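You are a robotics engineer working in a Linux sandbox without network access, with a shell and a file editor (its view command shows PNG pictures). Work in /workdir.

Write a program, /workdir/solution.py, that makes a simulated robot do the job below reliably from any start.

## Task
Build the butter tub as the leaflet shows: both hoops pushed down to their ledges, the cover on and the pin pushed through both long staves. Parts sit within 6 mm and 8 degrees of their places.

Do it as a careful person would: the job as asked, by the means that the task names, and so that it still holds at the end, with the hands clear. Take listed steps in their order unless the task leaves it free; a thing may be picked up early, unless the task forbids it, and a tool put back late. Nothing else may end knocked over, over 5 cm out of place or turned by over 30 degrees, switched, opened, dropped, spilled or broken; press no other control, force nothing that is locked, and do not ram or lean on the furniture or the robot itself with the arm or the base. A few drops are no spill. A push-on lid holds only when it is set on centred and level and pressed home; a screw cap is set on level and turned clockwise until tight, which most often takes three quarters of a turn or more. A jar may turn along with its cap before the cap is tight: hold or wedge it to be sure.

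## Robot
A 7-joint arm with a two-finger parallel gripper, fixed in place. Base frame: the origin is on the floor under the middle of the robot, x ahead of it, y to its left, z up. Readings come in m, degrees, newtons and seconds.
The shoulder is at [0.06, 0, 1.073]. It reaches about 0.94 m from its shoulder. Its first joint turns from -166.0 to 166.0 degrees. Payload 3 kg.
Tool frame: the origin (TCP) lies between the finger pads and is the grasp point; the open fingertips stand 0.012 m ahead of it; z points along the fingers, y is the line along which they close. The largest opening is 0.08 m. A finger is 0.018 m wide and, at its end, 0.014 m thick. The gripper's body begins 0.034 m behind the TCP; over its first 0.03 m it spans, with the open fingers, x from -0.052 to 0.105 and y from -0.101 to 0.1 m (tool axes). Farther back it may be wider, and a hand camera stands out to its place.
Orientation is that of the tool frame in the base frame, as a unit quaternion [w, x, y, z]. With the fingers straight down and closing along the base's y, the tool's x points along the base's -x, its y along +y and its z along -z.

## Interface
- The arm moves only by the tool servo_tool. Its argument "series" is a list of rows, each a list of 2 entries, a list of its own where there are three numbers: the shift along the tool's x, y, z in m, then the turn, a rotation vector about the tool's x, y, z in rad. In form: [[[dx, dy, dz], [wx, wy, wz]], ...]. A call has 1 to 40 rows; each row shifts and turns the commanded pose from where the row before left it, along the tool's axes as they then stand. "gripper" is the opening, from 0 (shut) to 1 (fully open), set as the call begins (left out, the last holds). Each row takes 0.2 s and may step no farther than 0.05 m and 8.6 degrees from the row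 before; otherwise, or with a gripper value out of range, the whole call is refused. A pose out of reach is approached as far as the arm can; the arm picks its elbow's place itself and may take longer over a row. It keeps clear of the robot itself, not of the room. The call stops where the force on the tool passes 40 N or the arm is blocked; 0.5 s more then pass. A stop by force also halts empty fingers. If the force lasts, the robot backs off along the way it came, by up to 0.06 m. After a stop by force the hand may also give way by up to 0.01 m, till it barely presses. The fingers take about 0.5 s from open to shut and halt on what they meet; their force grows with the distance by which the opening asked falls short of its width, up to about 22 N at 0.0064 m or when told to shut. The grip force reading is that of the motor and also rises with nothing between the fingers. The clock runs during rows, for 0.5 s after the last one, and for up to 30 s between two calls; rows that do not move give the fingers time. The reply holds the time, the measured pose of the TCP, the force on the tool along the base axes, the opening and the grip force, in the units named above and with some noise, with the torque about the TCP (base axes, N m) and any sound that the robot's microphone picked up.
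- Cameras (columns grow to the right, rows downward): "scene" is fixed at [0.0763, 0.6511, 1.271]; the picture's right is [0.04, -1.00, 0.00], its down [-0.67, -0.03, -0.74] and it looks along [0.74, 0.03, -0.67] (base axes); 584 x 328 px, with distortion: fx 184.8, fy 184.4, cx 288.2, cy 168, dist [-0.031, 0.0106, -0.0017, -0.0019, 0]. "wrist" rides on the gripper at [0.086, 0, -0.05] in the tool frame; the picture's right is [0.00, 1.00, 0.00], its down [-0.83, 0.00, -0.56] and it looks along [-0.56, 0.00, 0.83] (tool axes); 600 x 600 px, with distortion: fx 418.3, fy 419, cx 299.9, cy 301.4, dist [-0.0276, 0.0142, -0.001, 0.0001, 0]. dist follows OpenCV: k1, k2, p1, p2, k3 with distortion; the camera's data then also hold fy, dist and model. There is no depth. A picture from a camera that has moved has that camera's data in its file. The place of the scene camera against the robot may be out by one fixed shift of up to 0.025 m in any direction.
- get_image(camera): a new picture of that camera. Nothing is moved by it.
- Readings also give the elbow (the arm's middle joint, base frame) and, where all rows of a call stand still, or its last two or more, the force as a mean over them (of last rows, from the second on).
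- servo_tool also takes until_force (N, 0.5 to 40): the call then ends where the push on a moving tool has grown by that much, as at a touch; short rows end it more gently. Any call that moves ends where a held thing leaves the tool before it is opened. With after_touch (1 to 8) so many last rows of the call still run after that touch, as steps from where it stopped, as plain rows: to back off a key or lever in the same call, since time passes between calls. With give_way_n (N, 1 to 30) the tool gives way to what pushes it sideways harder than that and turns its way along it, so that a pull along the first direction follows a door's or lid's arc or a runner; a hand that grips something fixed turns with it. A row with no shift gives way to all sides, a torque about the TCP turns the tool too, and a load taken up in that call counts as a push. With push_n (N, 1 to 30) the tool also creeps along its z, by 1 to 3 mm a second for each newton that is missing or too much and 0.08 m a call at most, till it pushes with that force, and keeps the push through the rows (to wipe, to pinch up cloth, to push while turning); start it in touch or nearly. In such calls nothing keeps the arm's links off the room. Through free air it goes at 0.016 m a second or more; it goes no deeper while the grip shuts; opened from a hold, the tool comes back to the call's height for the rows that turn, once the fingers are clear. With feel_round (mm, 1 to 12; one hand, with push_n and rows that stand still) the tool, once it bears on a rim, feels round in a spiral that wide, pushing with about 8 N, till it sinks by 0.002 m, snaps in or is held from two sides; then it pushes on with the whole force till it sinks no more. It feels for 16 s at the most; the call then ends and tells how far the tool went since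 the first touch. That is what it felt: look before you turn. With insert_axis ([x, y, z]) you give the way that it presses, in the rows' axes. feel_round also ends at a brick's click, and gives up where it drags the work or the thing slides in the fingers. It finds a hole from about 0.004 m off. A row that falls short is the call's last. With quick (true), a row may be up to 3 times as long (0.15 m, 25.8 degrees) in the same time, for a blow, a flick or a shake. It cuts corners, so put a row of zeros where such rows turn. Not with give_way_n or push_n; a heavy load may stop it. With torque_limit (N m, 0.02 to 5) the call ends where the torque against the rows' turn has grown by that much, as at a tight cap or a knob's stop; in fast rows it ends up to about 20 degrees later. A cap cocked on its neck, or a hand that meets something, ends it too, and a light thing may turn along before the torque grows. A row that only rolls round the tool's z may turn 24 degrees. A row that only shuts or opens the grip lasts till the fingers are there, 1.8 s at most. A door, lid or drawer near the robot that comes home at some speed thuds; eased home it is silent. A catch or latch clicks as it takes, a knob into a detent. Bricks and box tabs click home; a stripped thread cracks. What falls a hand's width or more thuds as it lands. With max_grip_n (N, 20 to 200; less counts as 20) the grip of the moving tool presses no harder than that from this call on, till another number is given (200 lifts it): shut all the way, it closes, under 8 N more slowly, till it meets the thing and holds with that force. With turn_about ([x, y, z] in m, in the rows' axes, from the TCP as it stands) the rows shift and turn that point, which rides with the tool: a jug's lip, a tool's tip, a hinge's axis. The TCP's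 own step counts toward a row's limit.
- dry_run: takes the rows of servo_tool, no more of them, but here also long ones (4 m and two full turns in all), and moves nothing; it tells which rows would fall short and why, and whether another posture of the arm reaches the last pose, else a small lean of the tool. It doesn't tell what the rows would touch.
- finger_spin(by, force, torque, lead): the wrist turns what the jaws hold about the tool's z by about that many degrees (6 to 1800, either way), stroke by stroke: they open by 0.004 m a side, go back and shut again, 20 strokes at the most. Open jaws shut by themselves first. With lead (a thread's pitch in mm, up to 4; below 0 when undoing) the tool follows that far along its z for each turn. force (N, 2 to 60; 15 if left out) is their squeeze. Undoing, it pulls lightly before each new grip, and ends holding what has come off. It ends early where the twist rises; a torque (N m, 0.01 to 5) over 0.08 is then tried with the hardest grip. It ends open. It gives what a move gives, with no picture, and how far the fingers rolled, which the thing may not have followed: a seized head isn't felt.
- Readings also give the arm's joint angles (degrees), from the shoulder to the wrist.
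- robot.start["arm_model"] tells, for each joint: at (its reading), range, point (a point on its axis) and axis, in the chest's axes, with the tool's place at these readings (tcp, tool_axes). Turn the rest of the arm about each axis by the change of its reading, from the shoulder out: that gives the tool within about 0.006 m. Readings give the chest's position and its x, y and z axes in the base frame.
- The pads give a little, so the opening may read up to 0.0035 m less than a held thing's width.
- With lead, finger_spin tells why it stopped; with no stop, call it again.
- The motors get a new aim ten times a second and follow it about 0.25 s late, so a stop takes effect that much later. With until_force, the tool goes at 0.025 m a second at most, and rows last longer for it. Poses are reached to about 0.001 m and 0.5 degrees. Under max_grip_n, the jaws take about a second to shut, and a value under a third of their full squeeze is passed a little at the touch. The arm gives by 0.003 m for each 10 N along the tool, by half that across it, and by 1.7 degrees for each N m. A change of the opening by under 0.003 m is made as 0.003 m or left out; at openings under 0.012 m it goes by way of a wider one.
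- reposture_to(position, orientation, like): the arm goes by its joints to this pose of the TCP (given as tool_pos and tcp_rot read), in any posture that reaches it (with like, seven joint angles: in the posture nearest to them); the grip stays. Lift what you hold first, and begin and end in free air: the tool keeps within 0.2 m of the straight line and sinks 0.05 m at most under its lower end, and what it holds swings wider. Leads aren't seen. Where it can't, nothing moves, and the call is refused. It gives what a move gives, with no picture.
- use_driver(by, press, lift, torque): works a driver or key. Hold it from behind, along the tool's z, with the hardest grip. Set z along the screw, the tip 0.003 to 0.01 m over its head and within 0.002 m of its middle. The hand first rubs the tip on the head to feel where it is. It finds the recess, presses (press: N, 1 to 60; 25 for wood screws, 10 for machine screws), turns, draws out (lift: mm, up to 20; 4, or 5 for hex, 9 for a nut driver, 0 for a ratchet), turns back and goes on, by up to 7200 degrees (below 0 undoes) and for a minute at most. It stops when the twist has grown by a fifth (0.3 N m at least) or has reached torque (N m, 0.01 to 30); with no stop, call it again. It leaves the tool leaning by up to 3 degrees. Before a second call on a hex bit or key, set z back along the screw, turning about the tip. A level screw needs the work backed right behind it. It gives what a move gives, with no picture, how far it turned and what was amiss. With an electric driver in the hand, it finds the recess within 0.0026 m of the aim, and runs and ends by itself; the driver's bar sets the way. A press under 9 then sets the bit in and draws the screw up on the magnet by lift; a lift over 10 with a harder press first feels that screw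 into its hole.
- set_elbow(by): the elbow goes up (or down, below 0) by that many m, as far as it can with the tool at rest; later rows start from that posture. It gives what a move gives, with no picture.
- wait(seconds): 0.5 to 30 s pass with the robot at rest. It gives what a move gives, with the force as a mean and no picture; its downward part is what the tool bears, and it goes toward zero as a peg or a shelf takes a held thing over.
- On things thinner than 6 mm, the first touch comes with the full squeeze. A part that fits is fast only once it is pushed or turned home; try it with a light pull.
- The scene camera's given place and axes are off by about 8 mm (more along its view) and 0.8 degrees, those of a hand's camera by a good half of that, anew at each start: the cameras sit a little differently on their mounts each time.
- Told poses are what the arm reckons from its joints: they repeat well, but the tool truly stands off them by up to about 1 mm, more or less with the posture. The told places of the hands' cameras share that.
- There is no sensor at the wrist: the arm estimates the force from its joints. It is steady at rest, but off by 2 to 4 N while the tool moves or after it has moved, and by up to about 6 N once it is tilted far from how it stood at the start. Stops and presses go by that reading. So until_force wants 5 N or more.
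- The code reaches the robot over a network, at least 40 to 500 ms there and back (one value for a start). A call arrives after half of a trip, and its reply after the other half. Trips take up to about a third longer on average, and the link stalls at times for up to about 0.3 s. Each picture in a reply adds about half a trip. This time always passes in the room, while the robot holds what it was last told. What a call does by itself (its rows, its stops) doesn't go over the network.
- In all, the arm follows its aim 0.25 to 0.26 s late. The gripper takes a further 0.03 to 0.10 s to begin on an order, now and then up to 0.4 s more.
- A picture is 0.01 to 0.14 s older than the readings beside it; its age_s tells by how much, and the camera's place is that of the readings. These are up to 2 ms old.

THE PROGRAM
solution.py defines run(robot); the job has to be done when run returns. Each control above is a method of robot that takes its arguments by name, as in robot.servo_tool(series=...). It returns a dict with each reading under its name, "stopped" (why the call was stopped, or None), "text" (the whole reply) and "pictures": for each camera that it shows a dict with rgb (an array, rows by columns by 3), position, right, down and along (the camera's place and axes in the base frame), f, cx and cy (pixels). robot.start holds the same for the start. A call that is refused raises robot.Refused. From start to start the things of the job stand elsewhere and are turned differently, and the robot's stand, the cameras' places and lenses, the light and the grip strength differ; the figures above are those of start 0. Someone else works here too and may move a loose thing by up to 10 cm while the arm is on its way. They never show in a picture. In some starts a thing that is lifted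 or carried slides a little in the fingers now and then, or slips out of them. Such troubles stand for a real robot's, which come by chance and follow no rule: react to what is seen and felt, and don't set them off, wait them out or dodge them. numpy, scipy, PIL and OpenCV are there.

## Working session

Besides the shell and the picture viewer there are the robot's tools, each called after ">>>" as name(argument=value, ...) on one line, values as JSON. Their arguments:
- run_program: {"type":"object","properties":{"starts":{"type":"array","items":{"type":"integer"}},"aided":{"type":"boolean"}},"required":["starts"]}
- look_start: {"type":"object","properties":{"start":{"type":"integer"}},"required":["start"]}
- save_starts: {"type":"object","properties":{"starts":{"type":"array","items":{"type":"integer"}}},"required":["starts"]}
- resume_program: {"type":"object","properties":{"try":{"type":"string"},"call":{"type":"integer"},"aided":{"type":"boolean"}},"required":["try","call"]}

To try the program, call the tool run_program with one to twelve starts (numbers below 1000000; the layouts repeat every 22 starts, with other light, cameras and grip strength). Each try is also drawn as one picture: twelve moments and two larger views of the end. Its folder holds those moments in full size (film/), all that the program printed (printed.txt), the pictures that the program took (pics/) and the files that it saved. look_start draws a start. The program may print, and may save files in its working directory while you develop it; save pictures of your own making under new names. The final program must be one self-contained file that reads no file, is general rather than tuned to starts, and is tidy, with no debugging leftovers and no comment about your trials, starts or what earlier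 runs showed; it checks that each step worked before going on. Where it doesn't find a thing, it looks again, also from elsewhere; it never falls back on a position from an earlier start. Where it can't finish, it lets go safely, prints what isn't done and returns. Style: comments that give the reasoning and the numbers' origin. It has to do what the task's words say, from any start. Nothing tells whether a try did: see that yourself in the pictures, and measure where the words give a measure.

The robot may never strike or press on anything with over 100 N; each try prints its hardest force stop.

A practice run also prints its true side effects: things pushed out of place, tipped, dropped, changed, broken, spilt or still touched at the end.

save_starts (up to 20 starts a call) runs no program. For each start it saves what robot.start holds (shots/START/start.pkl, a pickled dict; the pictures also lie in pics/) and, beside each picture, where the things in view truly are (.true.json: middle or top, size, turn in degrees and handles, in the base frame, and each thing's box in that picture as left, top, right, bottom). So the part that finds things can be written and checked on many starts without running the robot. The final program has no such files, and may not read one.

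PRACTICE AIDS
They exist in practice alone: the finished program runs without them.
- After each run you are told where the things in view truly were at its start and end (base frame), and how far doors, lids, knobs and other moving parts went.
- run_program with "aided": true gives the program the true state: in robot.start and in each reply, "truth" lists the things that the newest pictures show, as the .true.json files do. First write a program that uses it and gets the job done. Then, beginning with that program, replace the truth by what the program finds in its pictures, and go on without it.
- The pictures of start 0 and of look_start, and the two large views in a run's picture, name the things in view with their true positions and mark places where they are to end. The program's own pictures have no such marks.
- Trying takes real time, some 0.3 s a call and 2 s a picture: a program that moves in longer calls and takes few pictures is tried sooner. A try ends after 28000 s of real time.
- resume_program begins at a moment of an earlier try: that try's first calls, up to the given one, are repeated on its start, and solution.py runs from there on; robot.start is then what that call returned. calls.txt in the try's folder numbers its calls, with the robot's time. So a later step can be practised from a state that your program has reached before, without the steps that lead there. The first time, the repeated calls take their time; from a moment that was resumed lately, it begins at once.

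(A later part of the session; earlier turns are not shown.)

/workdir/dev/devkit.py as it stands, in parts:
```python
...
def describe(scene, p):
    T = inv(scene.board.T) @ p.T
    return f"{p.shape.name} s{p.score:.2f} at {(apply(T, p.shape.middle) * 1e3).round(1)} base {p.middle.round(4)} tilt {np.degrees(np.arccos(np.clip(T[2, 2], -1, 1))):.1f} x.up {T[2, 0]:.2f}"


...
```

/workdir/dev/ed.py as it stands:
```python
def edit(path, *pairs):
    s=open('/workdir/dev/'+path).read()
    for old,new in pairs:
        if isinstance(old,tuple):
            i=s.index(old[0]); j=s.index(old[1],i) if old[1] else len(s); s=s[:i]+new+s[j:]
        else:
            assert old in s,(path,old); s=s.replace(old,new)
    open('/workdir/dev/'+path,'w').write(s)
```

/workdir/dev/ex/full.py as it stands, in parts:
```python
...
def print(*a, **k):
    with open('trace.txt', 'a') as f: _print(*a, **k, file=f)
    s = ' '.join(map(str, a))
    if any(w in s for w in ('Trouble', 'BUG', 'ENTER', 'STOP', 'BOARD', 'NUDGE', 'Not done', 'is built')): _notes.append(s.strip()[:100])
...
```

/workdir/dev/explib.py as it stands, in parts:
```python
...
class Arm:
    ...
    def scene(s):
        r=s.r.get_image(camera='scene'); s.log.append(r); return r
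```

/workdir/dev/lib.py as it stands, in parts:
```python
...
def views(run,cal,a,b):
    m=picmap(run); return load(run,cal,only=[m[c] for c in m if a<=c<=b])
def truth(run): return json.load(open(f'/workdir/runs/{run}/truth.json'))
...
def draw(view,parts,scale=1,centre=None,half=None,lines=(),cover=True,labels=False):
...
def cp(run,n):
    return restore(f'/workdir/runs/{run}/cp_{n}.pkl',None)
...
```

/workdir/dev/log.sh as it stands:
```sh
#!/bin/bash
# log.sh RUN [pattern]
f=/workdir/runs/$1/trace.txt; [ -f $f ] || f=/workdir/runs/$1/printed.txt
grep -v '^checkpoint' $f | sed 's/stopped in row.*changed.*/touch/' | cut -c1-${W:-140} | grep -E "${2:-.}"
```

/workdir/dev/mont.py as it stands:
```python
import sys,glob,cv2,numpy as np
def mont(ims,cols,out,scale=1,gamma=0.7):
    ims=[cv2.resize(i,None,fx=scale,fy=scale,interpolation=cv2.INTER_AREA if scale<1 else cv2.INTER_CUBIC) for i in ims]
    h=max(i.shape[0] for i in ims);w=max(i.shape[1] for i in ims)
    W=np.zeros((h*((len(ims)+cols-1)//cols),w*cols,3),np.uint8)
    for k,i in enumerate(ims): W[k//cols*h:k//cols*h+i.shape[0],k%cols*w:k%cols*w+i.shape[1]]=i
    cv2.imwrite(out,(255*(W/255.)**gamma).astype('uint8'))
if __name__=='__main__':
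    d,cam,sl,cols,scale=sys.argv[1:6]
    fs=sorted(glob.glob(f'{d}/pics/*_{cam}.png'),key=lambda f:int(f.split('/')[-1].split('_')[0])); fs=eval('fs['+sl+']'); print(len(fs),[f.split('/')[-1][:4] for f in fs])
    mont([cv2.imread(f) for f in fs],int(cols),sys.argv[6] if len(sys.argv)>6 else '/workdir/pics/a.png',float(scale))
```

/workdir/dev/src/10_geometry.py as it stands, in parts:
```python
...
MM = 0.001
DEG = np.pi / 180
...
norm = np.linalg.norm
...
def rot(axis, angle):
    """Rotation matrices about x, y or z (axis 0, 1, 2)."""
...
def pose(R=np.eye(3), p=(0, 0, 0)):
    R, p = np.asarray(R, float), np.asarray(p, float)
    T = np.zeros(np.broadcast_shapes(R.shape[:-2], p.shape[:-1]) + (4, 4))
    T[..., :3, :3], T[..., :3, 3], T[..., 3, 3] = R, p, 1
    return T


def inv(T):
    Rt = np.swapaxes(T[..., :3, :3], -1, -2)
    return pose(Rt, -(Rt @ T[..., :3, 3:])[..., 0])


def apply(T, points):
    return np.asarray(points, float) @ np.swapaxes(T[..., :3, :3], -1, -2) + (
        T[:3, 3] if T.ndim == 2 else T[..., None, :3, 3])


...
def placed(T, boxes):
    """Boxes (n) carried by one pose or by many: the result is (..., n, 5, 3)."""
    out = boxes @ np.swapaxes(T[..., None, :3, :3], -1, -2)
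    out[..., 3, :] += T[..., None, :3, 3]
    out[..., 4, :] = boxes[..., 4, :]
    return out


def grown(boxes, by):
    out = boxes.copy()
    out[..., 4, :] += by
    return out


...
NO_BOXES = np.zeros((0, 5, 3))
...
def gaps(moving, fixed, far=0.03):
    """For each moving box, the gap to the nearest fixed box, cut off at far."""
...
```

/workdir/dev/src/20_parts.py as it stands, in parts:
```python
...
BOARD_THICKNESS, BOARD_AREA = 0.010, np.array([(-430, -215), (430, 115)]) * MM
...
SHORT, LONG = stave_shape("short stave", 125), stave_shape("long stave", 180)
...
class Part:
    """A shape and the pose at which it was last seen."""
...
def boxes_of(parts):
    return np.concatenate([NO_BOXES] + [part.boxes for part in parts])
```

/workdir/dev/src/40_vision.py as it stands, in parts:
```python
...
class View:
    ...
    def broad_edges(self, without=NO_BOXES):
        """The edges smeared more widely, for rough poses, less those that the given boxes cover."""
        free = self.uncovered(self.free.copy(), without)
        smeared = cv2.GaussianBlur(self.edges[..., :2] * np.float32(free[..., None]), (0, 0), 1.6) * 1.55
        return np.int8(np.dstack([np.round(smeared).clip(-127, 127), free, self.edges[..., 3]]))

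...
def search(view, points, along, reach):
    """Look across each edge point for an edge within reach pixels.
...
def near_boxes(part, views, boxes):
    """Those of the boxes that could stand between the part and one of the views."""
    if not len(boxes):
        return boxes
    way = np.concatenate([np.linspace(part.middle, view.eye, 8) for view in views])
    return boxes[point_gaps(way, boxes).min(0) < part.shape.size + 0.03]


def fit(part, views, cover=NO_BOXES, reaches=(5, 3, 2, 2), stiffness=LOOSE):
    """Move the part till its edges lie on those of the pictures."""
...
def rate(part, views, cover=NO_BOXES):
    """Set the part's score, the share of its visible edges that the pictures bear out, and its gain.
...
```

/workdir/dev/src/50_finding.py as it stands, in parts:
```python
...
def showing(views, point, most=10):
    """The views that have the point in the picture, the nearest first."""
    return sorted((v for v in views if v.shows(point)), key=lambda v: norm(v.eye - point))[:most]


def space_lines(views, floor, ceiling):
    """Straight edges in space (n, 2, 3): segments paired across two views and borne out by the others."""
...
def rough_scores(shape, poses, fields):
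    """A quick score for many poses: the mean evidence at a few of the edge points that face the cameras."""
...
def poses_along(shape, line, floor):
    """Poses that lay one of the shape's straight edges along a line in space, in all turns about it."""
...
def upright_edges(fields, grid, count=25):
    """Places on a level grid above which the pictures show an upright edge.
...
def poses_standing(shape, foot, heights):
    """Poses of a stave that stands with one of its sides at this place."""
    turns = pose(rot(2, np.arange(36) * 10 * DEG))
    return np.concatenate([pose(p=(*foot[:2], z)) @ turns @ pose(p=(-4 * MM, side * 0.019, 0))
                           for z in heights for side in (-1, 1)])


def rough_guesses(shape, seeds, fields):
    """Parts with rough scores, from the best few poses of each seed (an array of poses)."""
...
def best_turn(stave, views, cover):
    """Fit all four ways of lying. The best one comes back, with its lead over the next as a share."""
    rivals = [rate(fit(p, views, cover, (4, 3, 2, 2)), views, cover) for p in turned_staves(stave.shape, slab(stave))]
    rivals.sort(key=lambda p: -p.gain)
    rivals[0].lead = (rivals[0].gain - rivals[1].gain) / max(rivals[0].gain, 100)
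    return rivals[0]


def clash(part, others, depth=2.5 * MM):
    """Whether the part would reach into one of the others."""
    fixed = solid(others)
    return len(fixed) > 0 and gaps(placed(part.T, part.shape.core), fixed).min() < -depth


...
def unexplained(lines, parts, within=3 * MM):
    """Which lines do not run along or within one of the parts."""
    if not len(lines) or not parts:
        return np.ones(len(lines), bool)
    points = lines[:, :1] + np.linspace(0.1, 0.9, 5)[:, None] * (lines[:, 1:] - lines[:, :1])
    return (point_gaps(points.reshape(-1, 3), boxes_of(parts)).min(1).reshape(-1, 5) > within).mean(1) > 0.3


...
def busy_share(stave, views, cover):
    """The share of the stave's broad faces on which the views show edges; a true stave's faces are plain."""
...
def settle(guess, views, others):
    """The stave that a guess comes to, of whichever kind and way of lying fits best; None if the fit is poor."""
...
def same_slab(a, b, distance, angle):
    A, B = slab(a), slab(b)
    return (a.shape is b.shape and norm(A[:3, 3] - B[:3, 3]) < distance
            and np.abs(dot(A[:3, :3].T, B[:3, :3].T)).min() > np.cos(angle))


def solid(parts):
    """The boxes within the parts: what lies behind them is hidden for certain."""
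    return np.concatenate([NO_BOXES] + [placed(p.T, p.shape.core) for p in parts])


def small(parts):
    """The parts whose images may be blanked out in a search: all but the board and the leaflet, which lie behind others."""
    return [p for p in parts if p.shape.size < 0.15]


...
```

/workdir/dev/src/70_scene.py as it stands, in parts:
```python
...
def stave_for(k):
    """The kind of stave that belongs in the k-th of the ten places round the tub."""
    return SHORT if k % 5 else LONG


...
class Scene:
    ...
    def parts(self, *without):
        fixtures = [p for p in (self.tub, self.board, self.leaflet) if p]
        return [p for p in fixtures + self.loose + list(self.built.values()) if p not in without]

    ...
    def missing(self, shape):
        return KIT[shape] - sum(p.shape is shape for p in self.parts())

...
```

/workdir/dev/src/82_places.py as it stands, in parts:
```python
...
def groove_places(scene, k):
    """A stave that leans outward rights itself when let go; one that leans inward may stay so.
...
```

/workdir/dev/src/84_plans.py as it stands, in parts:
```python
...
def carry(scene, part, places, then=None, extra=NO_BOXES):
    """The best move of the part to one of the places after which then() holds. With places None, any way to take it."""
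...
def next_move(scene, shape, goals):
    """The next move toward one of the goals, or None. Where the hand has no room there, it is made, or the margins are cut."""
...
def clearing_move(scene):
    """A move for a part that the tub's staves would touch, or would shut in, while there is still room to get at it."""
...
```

View /workdir/pics/a.png

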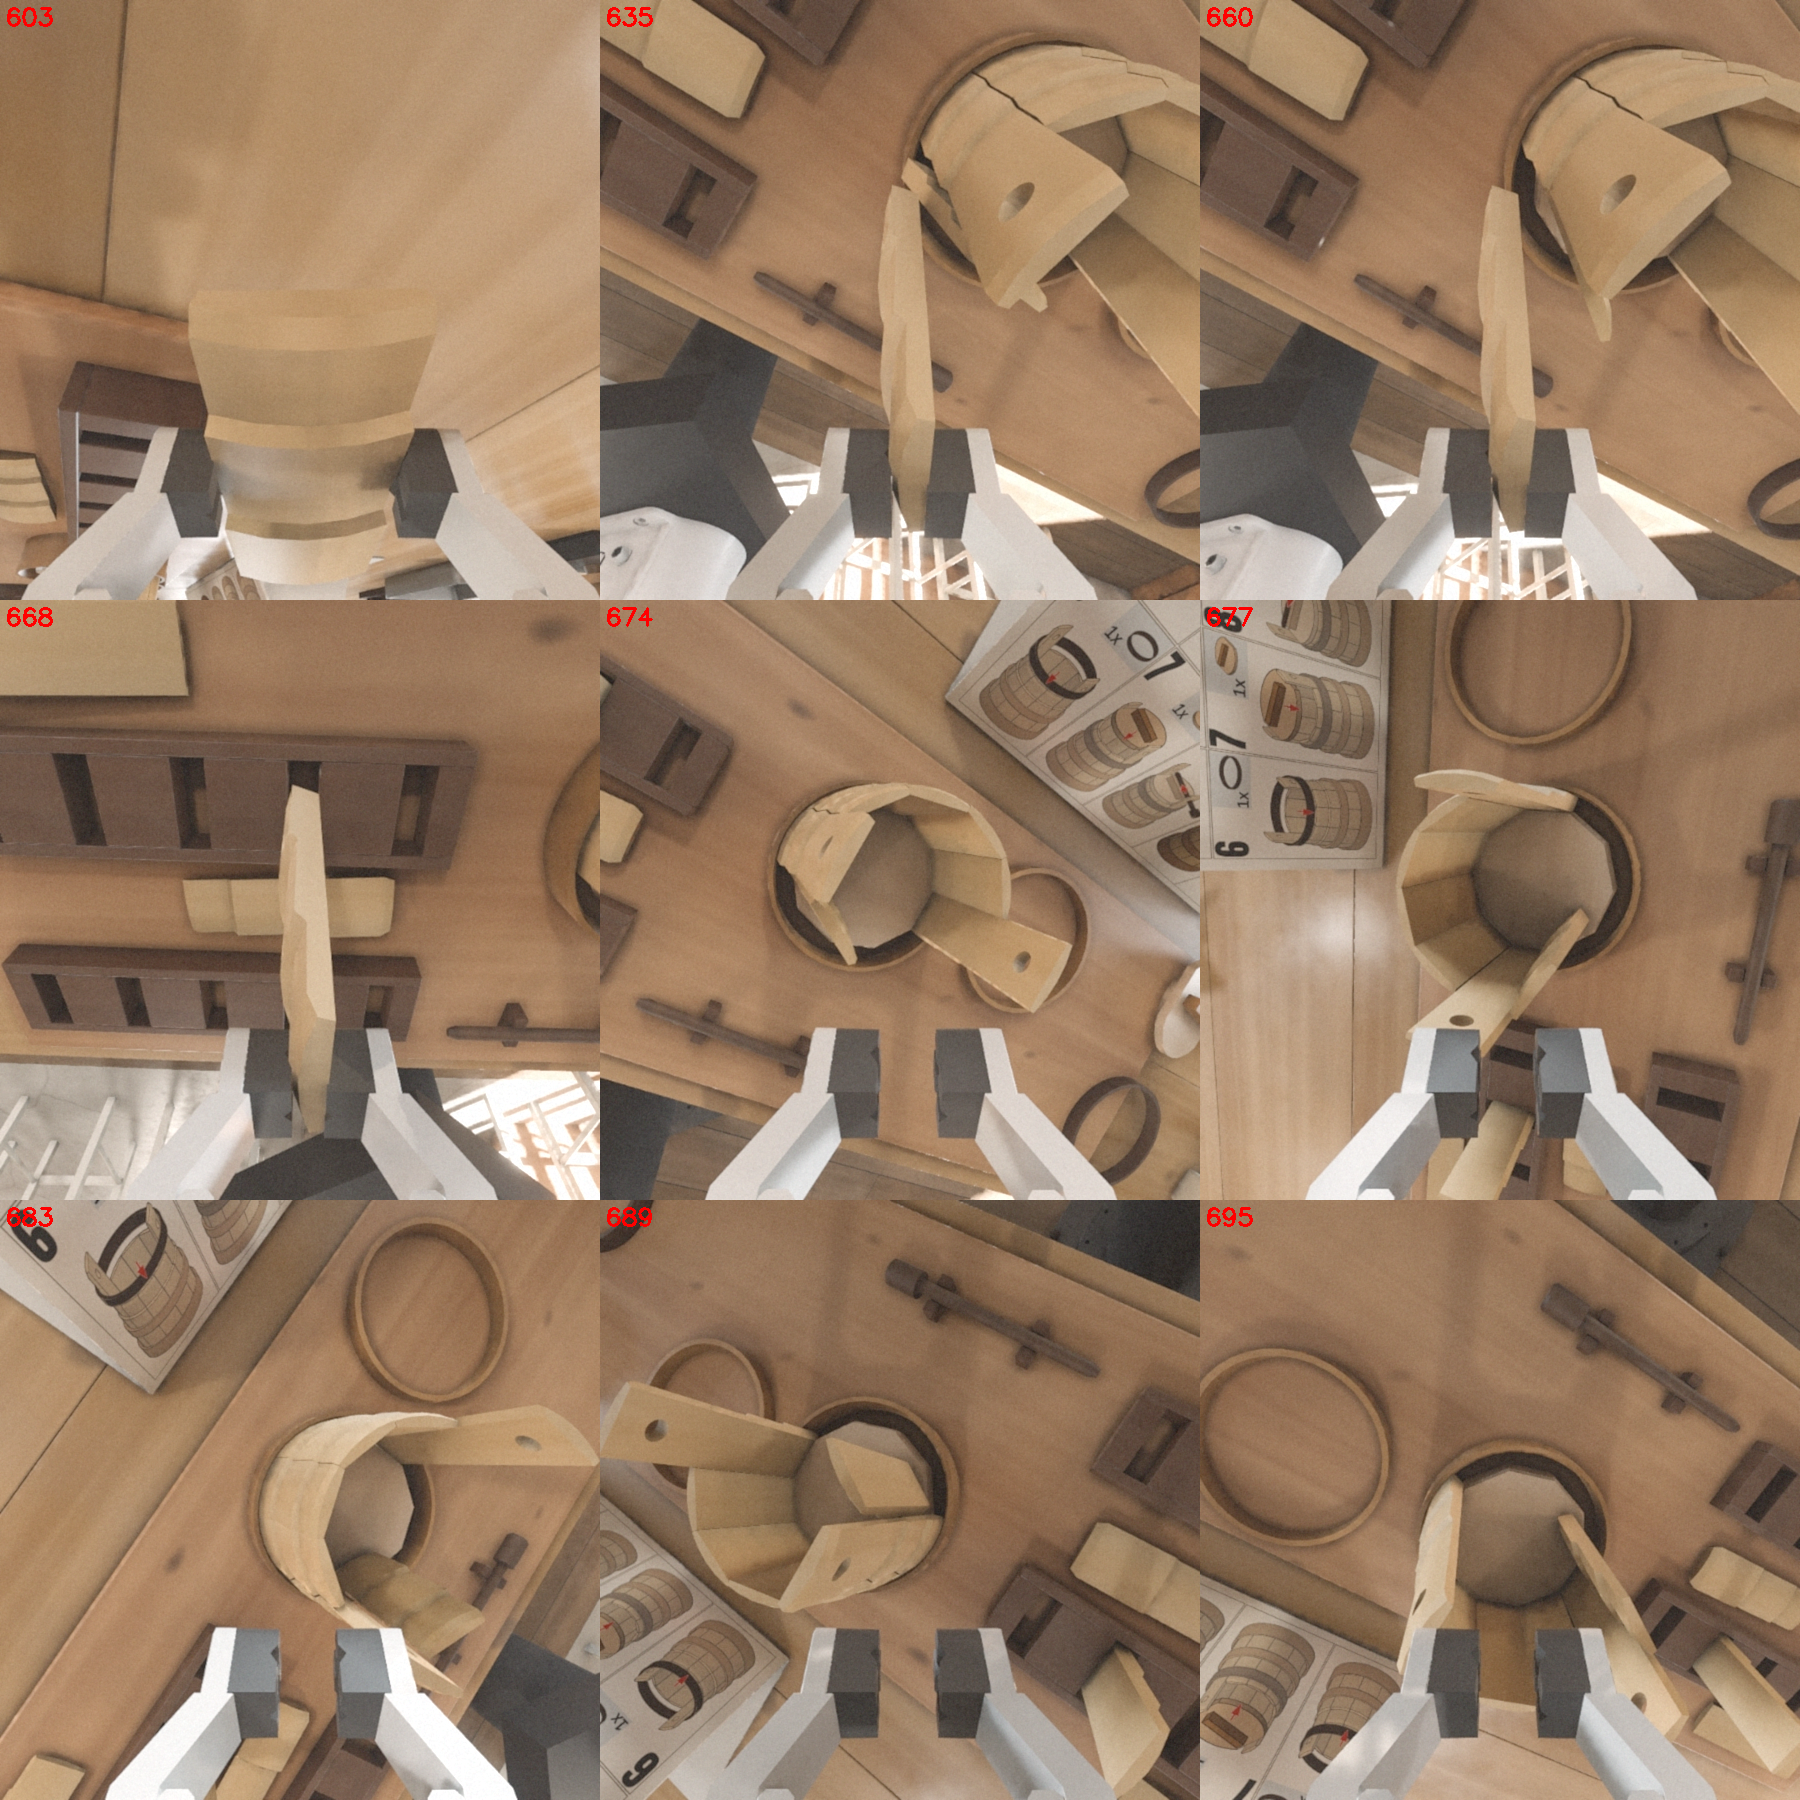

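```bash
cd /workdir/dev; W=230 ./log.sh 049_start284 | sed -n '/^\[3[6-9][0-9] /,/^\[61[0-9] /p' | grep -v "update\|held s\|tub True\|glance" | head -70; sed -n '150,343p' src/50_finding.py
```

```text
[375 t585 c88] MOVE short stave (-91,-117,63) up [-0.  0.  1.] -> 1 (52,38,67) c1.5
  take w8 at [  4.   4. 121.] way [ 0.   -0.1  -0.99] down -0.99 
  [395 t615 c89] STOP reposture_to [ 1.5  2.  -1. ] the held thing left the tool; the commanded pose is now the measured one
  TUB doubt [] 0:0.67(-1.2,1.4) 5:0.60(-1.2,0.3)
[420 t642 c94] SEARCH 7 missing {'short stave': 1} strays 0 UNSEEN [('short stave', [-42.0, -28.0, 89.0], 10)] UNTRUE []
[420 t642 c94] Trouble: the short stave slipped out of the fingers
[420 t642 c95] MOVE short stave (-320,5,62) up [-0.  0.  1.] -> 1 (53,38,67) c1.5
  take w8 at [  4.   4. 121.] way [ 0.   -0.1  -0.99] down -0.99 
   feel short 3.7 F [-0.2  0.3  0.1] touch
  TUB doubt [] 0:0.70(-1.2,1.1) 1:0.74(-1.4,1.1) 5:0.60(-1.2,0.5)
[457 t703 c99] MOVE short stave (-107,-65,62) up [-0.  0.  1.] -> 4 (-51,38,67) c2.1
  take w8 at [  4.  -8. 121.] way [ 0.  0. -1.] down -1.00 
   feel short 4.7 F [1.1 1.4 0.3] touch
  TUB doubt [] 0:0.79(-1.2,0.8) 1:0.75(-1.3,0.8) 4:0.80(-1.4,-1.6) 5:0.68(-1.1,-0.2)
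[493 t759 c102] MOVE short stave (-319,-60,62) up [ 0. -0.  1.] -> 2 (20,59,67) c0.5
  take w8 at [  4.   0. 111.] way [ 0.  0. -1.] down -1.00 
   feel short 3.9 F [2.9 1.3 0.9] touch
  TUB doubt [] 0:0.71(-1.2,0.7) 1:0.71(-1.4,0.6) 2:0.69(-0.8,0.5) 4:0.46(-1.5,-1.5) 5:0.60(-1.1,0.3)
[527 t811 c107] MOVE short stave (-448,-90,5) up [ 0.99 -0.03 -0.12] -> None (-320,-135,62) c2.3
  take w40 at [14.  0. 72.] way [-0.79  0.   -0.62] down -0.71 
[551 t851 c108] MOVE short stave (-320,-134,62) up [-0.  0.  1.] -> 3 (-18,59,67) c0.5
  take w8 at [  4.   0. 111.] way [ 0.  0. -1.] down -1.00 
   feel short 3.9 F [0.7 1.5 0.5] touch
  TUB doubt [] 0:0.75(-1.1,1.1) 1:0.61(-1.2,0.5) 2:0.70(-0.4,0.3) 3:0.69(-0.8,0.4) 4:0.33(-0.7,1.1) 5:0.66(-1.2,0.1)
[584 t901 c112] MOVE short stave (-468,46,3) up [ 0.99  0.02 -0.11] -> None (-210,5,63) c2.7
  take w40 at [12. -0. 77.] way [-0.98  0.03 -0.17] down -0.97 
[612 t944 c115] MOVE short stave (-210,5,63) up [0. 0. 1.] -> 6 (-51,-40,67) c2.6
    out = []
    for T in np.array_split(poses.astype(np.float32), len(poses) // 1500 + 1):
        turn = np.swapaxes(T[:, :3, :3], 1, 2)
        points, along = np.float32(shape.points[i]) @ turn + T[:, None, :3, 3], np.float32(shape.along[i]) @ turn
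        found = total = 0
        for view, field in fields:
            eye = dot(turn, (view.eye - T[:, :3, 3])[:, None])
            facing = (eye @ normals[:, 0].T > offsets[:, 0]) | (eye @ normals[:, 1].T > offsets[:, 1])
            value, shown = view.evidence(points, along, field)
            found += np.minimum(value, 1) * facing
            total += facing * (0.25 + 0.75 * shown)
        # A guess that merely runs along one strong line must not pass for a part: its weakest region counts double.
        shares = found @ shape.regions / (total @ shape.regions + 1)
        out.append(0.6 * shares.mean(1) + 0.4 * shares.min(1))
    return np.concatenate(out)


def poses_along(shape, line, floor):
    """Poses that lay one of the shape's straight edges along a line in space, in all turns about it."""
    length = norm(line[1] - line[0])
    along = unit(line[1] - line[0])
    frame = pose(axes(along, UP if abs(along[2]) < 0.9 else (1, 0, 0)), line.mean(0))
    poses = [np.zeros((0, 4, 4))]
    for start, end, turns in shape.anchors:
        spare = norm(end - start) - length
        if -8 * MM < spare < max(1.2 * length, 0.015):
            rolls = frame @ pose(rot(2, np.arange(turns) * 2 * np.pi / turns))
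            for sign in (1, -1):
                for slide in (0,) if spare < 7 * MM else (-spare / 2, spare / 2):
                    own = pose(axes(sign * (end - start), (1, 0.01, 0)), (start + end) / 2 + slide * unit(end - start))
                    poses.append(rolls @ inv(own))
    poses = np.concatenate(poses)
    low = apply(poses, shape.points[shape.sparse])[..., 2].min(1) - floor
    return poses[(low > -7 * MM) & (low < 0.05)]


def climb(shape, poses, merit, sizes=(2.5, 2.5, 1.5, 1.5, 1)):
    """Improve rough poses by small steps (sizes, in mm) along and about each of their own axes."""
    scores = merit(poses)
    for size in sizes:
        steps = np.concatenate([np.eye(6), -np.eye(6)]) * size * MM * [1, 1, 1, 18, 18, 50]
        moves = np.array([nudged(np.eye(4), shape.middle, step) for step in steps])
        trial = merit((poses[:, None] @ moves).reshape(-1, 4, 4)).reshape(-1, 12)
        # Try all the helpful steps at once as well.
        ahead, back = trial[:, :6], trial[:, 6:]
        helps = np.sign(ahead - back) * (np.maximum(ahead, back) > scores[:, None])
        R = from_rotvec(helps @ steps[:6, 3:])
        joint = poses @ pose(R, shape.middle - R @ shape.middle + helps @ steps[:6, :3])
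        options = np.concatenate([poses[:, None] @ moves, joint[:, None], poses[:, None]], 1)
        trial = np.c_[trial, merit(joint), scores]
        poses, scores = options[np.arange(len(poses)), trial.argmax(1)], trial.max(1)
    return poses, scores


def upright_edges(fields, grid, count=25):
    """Places on a level grid above which the pictures show an upright edge.

    A standing stave is seen end on from above, so its sides seldom give long segments.
    """
    found = looks = 0
    for height in np.linspace(0.03, 0.12, 6):
        for view, field in fields.items():
            value, shown = view.evidence(grid + np.float32(height * UP), UP, field)
            found, looks = found + np.minimum(value, 1), looks + shown
    return [grid[cell] for cell in peaks(np.float32(found / (looks + 12)), count, 7)]


def poses_standing(shape, foot, heights):
    """Poses of a stave that stands with one of its sides at this place."""
    turns = pose(rot(2, np.arange(36) * 10 * DEG))
    return np.concatenate([pose(p=(*foot[:2], z)) @ turns @ pose(p=(-4 * MM, side * 0.019, 0))
                           for z in heights for side in (-1, 1)])


def rough_guesses(shape, seeds, fields):
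    """Parts with rough scores, from the best few poses of each seed (an array of poses)."""
    groups = {}
    for poses in filter(len, seeds):
        near = showing(fields, apply(poses, shape.middle[None])[:, 0].mean(0), 7)
        if len(near) > 1:
            scores = rough_scores(shape, poses, [(view, fields[view]) for view in near[:5]])
            groups.setdefault(frozenset(near), []).append(poses[np.argsort(-scores)[:4]])
    guesses = []
    for near, poses in groups.items():
        merit = partial(rough_scores, shape, fields=[(view, fields[view]) for view in near])
        guesses += [Part(shape, T, score) for T, score in zip(*climb(shape, np.concatenate(poses), merit))]
    return guesses


HALF_TURNS = (np.eye(3), rot(0, np.pi), rot(2, np.pi), rot(1, np.pi))


def turned_staves(shape, middle):
    """The four ways in which a stave may fill the same slab; middle is the pose of the slab's middle."""
    return [Part(shape, middle @ pose(R) @ pose(p=(-4.5 * MM, 0, -shape.height / 2))) for R in HALF_TURNS]


def slab(stave):
    return stave.T @ pose(p=(4.5 * MM, 0, stave.shape.height / 2))


def best_turn(stave, views, cover):
    """Fit all four ways of lying. The best one comes back, with its lead over the next as a share."""
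    rivals = [rate(fit(p, views, cover, (4, 3, 2, 2)), views, cover) for p in turned_staves(stave.shape, slab(stave))]
    rivals.sort(key=lambda p: -p.gain)
    rivals[0].lead = (rivals[0].gain - rivals[1].gain) / max(rivals[0].gain, 100)
    return rivals[0]


def clash(part, others, depth=2.5 * MM):
    """Whether the part would reach into one of the others."""
    fixed = solid(others)
    return len(fixed) > 0 and gaps(placed(part.T, part.shape.core), fixed).min() < -depth


def find_board(tub, views):
    """The board lies under the tub, square with one of the floor's ten flats, unless the tub was moved."""
    turns = np.arange(10) * 36 * DEG
    for guess in (lambda: [Part(BOARD, tub.T @ pose(rot(2, turn))) for turn in turns],
                  lambda: lay(BOARD, RACK_HEIGHT * MM, views, tub.middle, 0.5, [tub.T[2, 3]], np.arange(180) * 2 * DEG, 12)):
        boards = [rate(fit(board, views, reaches=(5, 4, 3, 2, 2), stiffness=LEVEL), views) for board in guess()]
        board = max(boards, key=lambda b: b.gain)
        if board.score > 0.35:
            return board
    return None


def slid_poses(part, views, reach, turn, turns=17, count=8):
    """Likely poses of a part that may have been slid and turned by up to so much."""
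    shifts = level_grid((0, 0), reach, reach / 40, 0)
    fields = [(view, view.broad_edges(), seen(part, view)[::4]) for view in views]
    found = []
    for T in (nudged(part.T, part.middle, np.r_[0, 0, 0, yaw * UP]) for yaw in np.unique(np.linspace(-turn, turn, turns))):
        merit = sum(view.evidence(shifts[:, :, None] + np.float32(apply(T, part.shape.points[i])),
                                  part.shape.along[i] @ T[:3, :3].T, field)[0].sum(2) for view, field, i in fields)
        found += [(merit[cell], shifted(T, shifts[cell])) for cell in peaks(np.float32(merit), 2)]
    return [T for _, T in sorted(found, key=lambda f: -f[0])[:count]]


def unexplained(lines, parts, within=3 * MM):
    """Which lines do not run along or within one of the parts."""
    if not len(lines) or not parts:
        return np.ones(len(lines), bool)
    points = lines[:, :1] + np.linspace(0.1, 0.9, 5)[:, None] * (lines[:, 1:] - lines[:, :1])
    return (point_gaps(points.reshape(-1, 3), boxes_of(parts)).min(1).reshape(-1, 5) > within).mean(1) > 0.3


def find_staves(lines, views, known, floor, grid, wanted):
    """Up to so many staves that the known parts leave unexplained; those found first may hide the later ones."""
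    staves = []
    lines = lines[(norm(lines[:, 1] - lines[:, 0], axis=1) > 0.022) & (lines[..., 2].max(1) > floor + 3 * MM)]
    tried = []
    for attempt in range(4):
        lines = lines[unexplained(lines, known + staves, 2.5 * MM)]
        taken = grown(boxes_of(small(known + staves)), 1.5 * MM)
        fields = {view: view.broad_edges(taken) for view in views}
        feet = upright_edges(fields, grid) if attempt else []
        guesses = []
        for shape in (SHORT, LONG):
            seeds = [poses_along(shape, line, floor) for line in lines]
            seeds += [poses_standing(shape, foot, (floor, floor + BOARD_THICKNESS)) for foot in feet]
            guesses += rough_guesses(shape, seeds, fields)
        count, misses = len(staves), 0
        for guess in sorted(guesses, key=lambda g: -g.score):
            if guess.score < 0.15 or misses >= (25 if attempt else 3) or len(staves) >= wanted:
                break
            if clash(guess, known + staves) or any(same_slab(guess, p, 6 * MM, 15 * DEG) for p in tried):
                continue
            start, stave = Part(guess.shape, guess.T), settle(guess, views, known + staves)
            if stave:
                staves.append(stave)
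            else:
                misses += 1
                tried += [start] * (attempt > 0)
        if len(staves) >= wanted or (attempt and len(staves) == count):
            break
    return staves


def busy_share(stave, views, cover):
    """The share of the stave's broad faces on which the views show edges; a true stave's faces are plain."""
    y, z = np.meshgrid((-9, -3, 3, 9), [h for h in np.r_[14:46:6, 63:90:6, 106:146:6] if h * MM < stave.shape.height - 0.01])
    busy = []
    for view in views:
        facing = unit(apply(inv(stave.T), view.eye) - stave.shape.middle)[0]
        if abs(facing) > 0.55:
            x = (facing > 0) * np.where(z < 53, 14, np.where(z < 96, 11, 8))
            points = apply(stave.T, np.c_[x.ravel(), y.ravel(), z.ravel()] * MM)
            u = view.pixels(points[view.shows(points) & ~hidden(view.eye, points, cover)])
            busy += list(view.lookup(view.edges, u)[:, 3])
    return np.mean(busy) if len(busy) >= 20 else 0.0


def find_leaflet(lines, board):
```

```bash
cd /workdir/dev; sed -n '368,490p' src/50_finding.py
```

```text
def settle(guess, views, others):
    """The stave that a guess comes to, of whichever kind and way of lying fits best; None if the fit is poor."""
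    near = showing(views, guess.middle, 7)
    if len(near) < 2:
        return None
    cover = near_boxes(guess, near, solid(others))
    if rate(fit(guess, near, cover, (4, 3, 2)), near, cover).score < 0.35:
        return None
    stave = best_turn(guess, near, cover)
    # The other kind shares one end with it.
    kind = LONG if stave.shape is SHORT else SHORT
    for end in (0, stave.shape.height - kind.height):
        other = rate(fit(Part(kind, stave.T @ pose(p=(0, 0, end))), near, cover, (3, 2)), near, cover)
        if other.gain > 0.6 * stave.gain:
            stave = max(stave, best_turn(other, near, cover), key=lambda p: p.gain)
    sure = stave.score > 0.48 and stave.lead > 0.1 and busy_share(stave, near, cover) < 2 * stave.score - 0.78
    return stave if sure and not clash(stave, others, 1.5 * MM) else None


def same_slab(a, b, distance, angle):
    A, B = slab(a), slab(b)
    return (a.shape is b.shape and norm(A[:3, 3] - B[:3, 3]) < distance
            and np.abs(dot(A[:3, :3].T, B[:3, :3].T)).min() > np.cos(angle))


def solid(parts):
    """The boxes within the parts: what lies behind them is hidden for certain."""
    return np.concatenate([NO_BOXES] + [placed(p.T, p.shape.core) for p in parts])


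def small(parts):
    """The parts whose images may be blanked out in a search: all but the board and the leaflet, which lie behind others."""
    return [p for p in parts if p.shape.size < 0.15]


def best_of(guesses, views, others, reaches=(7, 5, 3, 2, 2)):
    """Fit the guesses; the best one that is well borne out and takes no other part's room, or None."""
    found = []
    for guess in guesses:
        near = showing(views, guess.middle, 6)
        if len(near) > 1 and not clash(guess, others, 6 * MM):
            cover = near_boxes(guess, near, solid(others))
            if rate(fit(guess, near, cover, reaches), near, cover).score > 0.4 and not clash(guess, others):
                found.append(guess)
    return max(found, key=lambda p: p.score, default=None)


def find_flat(shape, views, others, middle, half, floor):
    """A hoop or the cover, lying on the table, on the board, or across the board's edge."""
    yaws = np.arange(18) * 10 * DEG if shape is COVER else [0]
    taken = grown(boxes_of(small(others)), 1.5 * MM)
    guesses = lay(shape, 17 * MM, views, middle, half, floor + np.array([1, 10, 18]) * MM, yaws, 9, taken)
    found = best_of([Part(shape, guess.T) for guess in guesses], views, others)
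    # Across the board's edge, or tipped onto its rim, the part leans by up to 12 degrees. One rim may
    # also be taken for the other, so the likeliest places are tried at more heights and leans.
    tips = [nudged(np.eye(4), shape.middle, np.r_[0, 0, 0, 9 * DEG * level_dir(k * np.pi / 3)]) for k in range(6)]
    for guess in ([found] if found else []) + guesses[:4]:
        if found and found.score > 0.6:
            break
        level = pose(axes(UP, guess.T[:3, 0]), np.r_[guess.middle[:2], floor + BOARD_THICKNESS])
        trials = [shifted(level, z * MM * UP) for z in (-10, -4, 0, 6)] + [shifted(level, -2 * MM * UP) @ tip for tip in tips]
        found = max(filter(None, [found, best_of([Part(shape, T) for T in trials], views, others)]),
                    key=lambda p: p.score, default=None)
    return found


def dull_rods(views, board, z, without, cell=2.5 * MM):
    """Poses of a level pin at this height along the dullest narrow strips on the table, with the head at either end."""
    grid = level_grid(board.middle, 0.62, cell, z)
    found = looks = 0
    for view in views:
        pixels = view.pixels(grid)
        shown = view.lookup(view.uncovered(view.free.copy(), without), pixels) * np.float32(norm(view.eye - grid, axis=2) ** -3)
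        found, looks = found + view.sample(pixels, view.dullness) * shown, looks + shown
    flat = np.where(looks > 0, found / np.maximum(looks, 1e-6), np.nan).astype(np.float32)
    best, yaws = np.zeros(flat.shape, np.float32), np.zeros(flat.shape)
    for yaw in np.arange(60) * 3 * DEG:
        step = np.round(level_dir(yaw + np.pi / 2)[1::-1] * 0.012 / cell).astype(int)
        ridge = np.minimum(flat - np.roll(flat, step, (0, 1)), flat - np.roll(flat, -step, (0, 1)))
        xy = np.round(np.linspace(-0.08, 0.08, 64)[:, None] * level_dir(yaw)[:2] / cell).astype(int)
        kernel = np.zeros((2 * np.abs(xy).max() + 1,) * 2, np.float32)
        np.add.at(kernel, tuple((xy[:, ::-1] + np.abs(xy).max()).T), 1)
        match = cv2.filter2D(np.tanh(np.nan_to_num(ridge) / 0.5), -1, kernel, borderType=cv2.BORDER_CONSTANT)
        best, yaws = np.maximum(best, match), np.where(match > best, yaw, yaws)
    best *= within(apply(inv(board.T), grid), TABLE_AREA)
    return [pose(axes(side * level_dir(yaws[cell]), -UP), grid[cell]) @ pose(p=-PIN.middle)
            for cell in peaks(best, 8, 21) for side in (-1, 1)]


def pin_by_tone(T, views, cover):
    """The pin that a guess comes to; the guess is also tried slid along its length and tipped."""
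    merit = partial(pin_scores, views=views, cover=cover)
    poses = pose(axes(T[:3, 2], (1e-3, 0, -1)), T[:3, 3]) @ np.array([
        nudged(np.eye(4), PIN.middle, np.array([0, 0, slide * MM, 0, tip * DEG, 0]))
        for slide in range(-36, 37, 4) for tip in (0, -7, 7, -16, 16)])
    poses, scores = climb(PIN, poses[np.argsort(-merit(poses))[:2]], merit, (3, 3, 2, 2, 1, 1))
    return rate(fit(Part(PIN, poses[scores.argmax()]), views, cover, (3, 2, 2)), views, cover)


def pin_by_edges(T, views, cover):
    """The pin near a guess, which in the sun may be its shadow."""
    fits = [fit(Part(PIN, slid), views, cover, (3, 2, 2)) for slid in slid_poses(Part(PIN, T), views, 0.05, 8 * DEG, 9, 4)]
    return max((rate(pin, views, cover) for pin in fits), key=lambda pin: pin.score)


def find_pins(views, others, board):
    """What may be the pin, on the table, on the board, on its rests or leaning on something; the likeliest first."""
    floor, taken = board.T[2, 3] - BOARD_THICKNESS, boxes_of(small(others))
    guesses = [Part(PIN, T) for z in (27, 17, 7, 40) for T in dull_rods(views, board, floor + z * MM, taken)]
    pins = []
    for way, guess in product((pin_by_tone, pin_by_edges), guesses):
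        near = showing(views, guess.middle, 6)
        if len(near) > 1 and (way is pin_by_tone or all(pin.score < 0.55 for pin in pins)):
            pin = way(guess.T, near, near_boxes(guess, near, solid(others)))
            if pin.score > 0.36 and pin.middle[2] > floor and not clash(pin, others):
                pins.append(pin)
    return sorted(pins, key=lambda pin: -pin.score)
```

```bash
cd /workdir/dev; ls ../runs/049_start284/cp_* | tr '\n' ' '; cat > t4.py <<'EOF'
from lib import *
run='049_start284'
for n,a in ((420,397),(701,681)):
    j=cp(run,n); s=j.scene; V=views(run,j.arm.calibration,a,n); print(len(V))
    T=[x for l in open(f'/workdir/runs/{run}/truth.txt') for m,T in [json.loads(l)] if m==n for x in T if x['name']=='short stave' and x['centre'][2]>0.81]
    x=T[0]; print(x)
    # rough true pose
    best=[]
    for yaw in range(0,360,10):
      for tilt in (0,10,-10):
        R=rot(2,yaw*DEG)@rot(1,tilt*DEG); g=Part(SHORT,pose(R,np.array(x['centre'])-R@(0.007,0,0.0625)))
        cover=near_boxes(g,V,solid(s.parts()))
        best.append(rate(fit(g,V,cover,(5,3,2)),V,cover))
    g=max(best,key=lambda p:p.gain); print(describe(s,g),g.gain,g.shown)
    st=settle(Part(SHORT,g.T),V,s.parts()); print('settle',st and (describe(s,st),st.lead))
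    near=showing(V,g.middle,7); cover=near_boxes(g,near,solid(s.parts())); bt=best_turn(g,near,cover); print(bt.score,bt.lead,busy_share(bt,near,cover),clash(bt,s.parts(),1.5*MM), gaps(placed(bt.T,SHORT.core),solid(s.parts())).min())
    lines,votes=space_lines(V,s.floor-4*MM,s.floor+0.3)
    on=~unexplained(lines,[g],3*MM); print('lines on it',on.sum(),(norm(lines[on,1]-lines[on,0],axis=1)*1e3).round(),votes[on], unexplained(lines[on],s.parts(),2.5*MM))
    fields={v:v.broad_edges(grown(boxes_of(small(s.parts())),1.5*MM)) for v in V}
    print('rough',rough_scores(SHORT,g.T[None],list(fields.items())), 'unblanked',rough_scores(SHORT,g.T[None],[(v,v.broad_edges()) for v in V]))
    mont([draw(v,[g],1) for v in V[:6]],3,f'/workdir/pics/{"a" if n==420 else "b"}.png',1,0.7)
EOF
python t4.py; grep -n "def broad_edges" -A22 src/40_vision.py;  grep -n "def uncovered" -A16 src/40_vision.py
```

```text
../runs/049_start284/cp_1000.pkl ../runs/049_start284/cp_1025.pkl ../runs/049_start284/cp_1061.pkl ../runs/049_start284/cp_1090.pkl ../runs/049_start284/cp_1123.pkl ../runs/049_start284/cp_114.pkl ../runs/049_start284/cp_1144.pkl ../runs/049_start284/cp_1158.pkl ../runs/049_start284/cp_1172.pkl ../runs/049_start284/cp_1186.pkl ../runs/049_start284/cp_1200.pkl ../runs/049_start284/cp_1236.pkl ../runs/049_start284/cp_1260.pkl ../runs/049_start284/cp_1282.pkl ../runs/049_start284/cp_1299.pkl ../runs/049_start284/cp_1315.pkl ../runs/049_start284/cp_1332.pkl ../runs/049_start284/cp_1350.pkl ../runs/049_start284/cp_1370.pkl ../runs/049_start284/cp_162.pkl ../runs/049_start284/cp_199.pkl ../runs/049_start284/cp_248.pkl ../runs/049_start284/cp_274.pkl ../runs/049_start284/cp_301.pkl ../runs/049_start284/cp_337.pkl ../runs/049_start284/cp_375.pkl ../runs/049_start284/cp_420.pkl ../runs/049_start284/cp_457.pkl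 ../runs/049_start284/cp_493.pkl ../runs/049_start284/cp_527.pkl ../runs/049_start284/cp_551.pkl ../runs/049_start284/cp_584.pkl ../runs/049_start284/cp_612.pkl ../runs/049_start284/cp_701.pkl ../runs/049_start284/cp_726.pkl ../runs/049_start284/cp_748.pkl ../runs/049_start284/cp_775.pkl ../runs/049_start284/cp_801.pkl ../runs/049_start284/cp_825.pkl ../runs/049_start284/cp_853.pkl ../runs/049_start284/cp_877.pkl ../runs/049_start284/cp_89.pkl ../runs/049_start284/cp_901.pkl ../runs/049_start284/cp_929.pkl ../runs/049_start284/cp_953.pkl ../runs/049_start284/cp_976.pkl 8
{'name': 'short stave', 'centre': [0.403, 0.406, 0.819], 'size': [0.014, 0.042, 0.125], 'yaw': 44.0, 'tilt': 10, 'foot_top_z': [0.755, 0.883]}
short stave s0.59 at [-42.3 -27.8  89.1] base [0.4029 0.4065 0.8187] tilt 9.8 x.up -0.16 1247.199019709212 3109.4483764157826
settle ('short stave s0.60 at [-42.3 -27.8  89. ] base [0.4029 0.4066 0.8187] tilt 9.8 x.up -0.16', np.float64(0.76014516702317))
0.6013660723703059 0.757874060066772 0.0 False 0.0015270477386965789
lines on it 3 [108.  41.  20.] [2 1 3] [ True  True  True]
rough [0.202] unblanked [0.4505]
7
{'name': 'short stave', 'centre': [0.408, 0.4, 0.818], 'size': [0.014, 0.042, 0.125], 'yaw': 15.0, 'tilt': 0, 'foot_top_z': [0.756, 0.881]}
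short stave s0.59 at [-34.4 -28.7  88.6] base [0.4079 0.4003 0.8182] tilt 0.0 x.up -0.00 1327.5118336329888 3351.3535219307764
settle ('short stave s0.59 at [-34.4 -28.7  88.6] base [0.4079 0.4003 0.8182] tilt 0.0 x.up -0.00', np.float64(1.2487675833156238))
0.5917717591231818 1.2381976545227724 0.0 False 0.004987622282056457
lines on it 3 [86. 16.  9.] [1 2 6] [ True  True  True]
rough [0.1334] unblanked [0.4629]
68:    def broad_edges(self, without=NO_BOXES):
69-        """The edges smeared more widely, for rough poses, less those that the given boxes cover."""
70-        free = self.uncovered(self.free.copy(), without)
71-        smeared = cv2.GaussianBlur(self.edges[..., :2] * np.float32(free[..., None]), (0, 0), 1.6) * 1.55
72-        return np.int8(np.dstack([np.round(smeared).clip(-127, 127), free, self.edges[..., 3]]))
73-
74-    @cached_property
75-    def dullness(self):
76-        """High where the picture is dark and grey. A shadow darkens the wood but leaves its hue."""
77-        rgb = cv2.transform(cv2.GaussianBlur(np.float32(self.colour), (0, 0), 0.7), np.linalg.inv(COLOUR_MIX) / 64)
78-        red, _, blue = cv2.split(np.log(rgb + 4))
79-        return np.int16(np.round(64 * (blue - 2 * red)))
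80-
81-    @cached_property
82-    def segments(self):
83-        """The straight edges of 14 pixels or more, as pairs of pixels."""
84-        grey = np.clip(self.brightness * 1.6 / self.grain, 0, None)
85-        grey = np.where(grey < 170, grey, 170 + 85 * np.tanh((grey - 170) / 120)).astype(np.uint8)
86-        found = cv2.createLineSegmentDetector(cv2.LSD_REFINE_STD, 1.0).detect(grey)[0]
87-        ends = np.zeros((0, 2, 2)) if found is None else found.reshape(-1, 2, 2).astype(float)
88-        return ends[(norm(ends[:, 1] - ends[:, 0], axis=1) > 14) & (self.lookup(self.free, ends.mean(1)) > 0)]
89-
90-    def evidence(self, points, along, field=None):
118:    def uncovered(self, mask, boxes):
119-        """Clear in the mask what these boxes cover."""
120-        for tips in corners(boxes):
121-            if self.local(tips)[:, 2].min() > 0.005:
122-                cv2.fillConvexPoly(mask, cv2.convexHull(self.pixels(tips).astype(np.int32)), 0)
123-        return mask
124-
125-    def local(self, points):
126-        T = self.T
127-        return (points - T[:3, 3]) @ T[:3, :3]
128-
129-    def pixels(self, points):
130-        X = self.local(points)
131-        return X[..., :2] / np.maximum(X[..., 2:], 1e-3) * self.f + self.centre
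132-
133-    def rays(self, pixels):
134-        flat = (pixels - self.centre) / self.f
```

```bash
cd /workdir/dev; cat > e1.py <<'EOF'
from ed import edit
edit('src/50_finding.py',
(("def find_staves(","def busy_share("),
'''def find_staves(lines, views, known, floor, grid, wanted):
    """Up to so many staves that the known parts leave unexplained.

    The known parts are blanked out of the pictures, and so are those found first, which may hide the later ones.
    Only the last search leaves them in, for a stave that has fallen into the tub shows against nothing else.
    """
    staves, tried, attempt = [], [], 0
    lines = lines[(norm(lines[:, 1] - lines[:, 0], axis=1) > 0.022) & (lines[..., 2].max(1) > floor + 3 * MM)]
    while attempt < 5 and len(staves) < wanted:
        last = attempt == 4
        lines = lines[unexplained(lines, known + staves, 2.5 * MM)]
        taken = NO_BOXES if last else grown(boxes_of(small(known + staves)), 1.5 * MM)
        fields = {view: view.broad_edges(taken) for view in views}
        feet = upright_edges(fields, grid) if attempt else []
        stands = [floor + BOARD_THICKNESS + 0.026] if last else [floor, floor + BOARD_THICKNESS]
        guesses, fixed = [], solid(known + staves)
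        for shape in (SHORT, LONG):
            seeds = [poses_along(shape, line, floor) for line in lines] + [poses_standing(shape, foot, stands) for foot in feet]
            if last:
                seeds = [poses[gaps(placed(poses, shape.core), fixed, 0).min(1) > -2.5 * MM] for poses in filter(len, seeds)]
            guesses += rough_guesses(shape, seeds, fields)
        count, misses = len(staves), 0
        for guess in sorted(guesses, key=lambda g: -g.score):
            if guess.score < 0.15 or misses >= (25 if attempt else 3) or len(staves) >= wanted:
                break
            if clash(guess, known + staves) or any(same_slab(guess, p, 6 * MM, 15 * DEG) for p in tried):
                continue
            start, stave = Part(guess.shape, guess.T), settle(guess, views, known + staves)
            if stave:
                staves.append(stave)
            else:
                misses += 1
                tried += [start] * (attempt > 0)
        attempt = max(attempt + 1, 4 if attempt and len(staves) == count else 0)
    return staves


'''))
EOF
python e1.py; cat > t4.py <<'EOF'
from lib import *
run='049_start284'
def nxt(scene):
    empty = [k for k in (0, 5, 1, 4, 2, 3, 6, 9, 7, 8) if k not in scene.built]
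    print('empty',empty)
    shape = stave_for(empty[0])
    goals = [place for k in (empty[:1] if shape is SHORT else empty) if stave_for(k) is shape for place in groove_places(scene, k)]
    t=time.time()
    m = clearing_move(scene) or next_move(scene, shape, goals)
    print(time.time()-t, m and (describe(s,m.part),m.step,m.motions is not None,(apply(inv(s.board.T),apply(m.end,m.part.shape.middle))*1e3).round()))
    return m
for n,a in ((420,397),(701,681)):
    j=cp(run,n); s=j.scene; V=views(run,j.arm.calibration,a,n); print(len(V))
    t=time.time(); s.search(V); print(time.time()-t, s.missing(SHORT), describe(s,s.loose[-1]), len(s.strays))
    nxt(s)
    print('any grasp', bool(carry(s,s.loose[-1],None)))
EOF
python t4.py
```

```text
8
0.8707013130187988 0 short stave s0.61 at [-42.4 -27.8  89.1] base [0.4029 0.4066 0.8187] tilt 9.8 x.up -0.16 0
empty [1, 4, 2, 3, 6, 9, 7, 8]
0.39002275466918945 ('short stave s0.61 at [-42.4 -27.8  89.1] base [0.4029 0.4066 0.8187] tilt 9.8 x.up -0.16', None, False, array([-375.,    5.,   62.]))
any grasp True
7
1.847923755645752 0 short stave s0.59 at [-34.4 -28.7  88.6] base [0.4079 0.4003 0.8182] tilt 0.0 x.up -0.00 0
empty [6, 9, 7, 8]
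0.4127066135406494 ('short stave s0.59 at [-34.4 -28.7  88.6] base [0.4079 0.4003 0.8182] tilt 0.0 x.up -0.00', None, False, array([-320.,    5.,   62.]))
any grasp True
```

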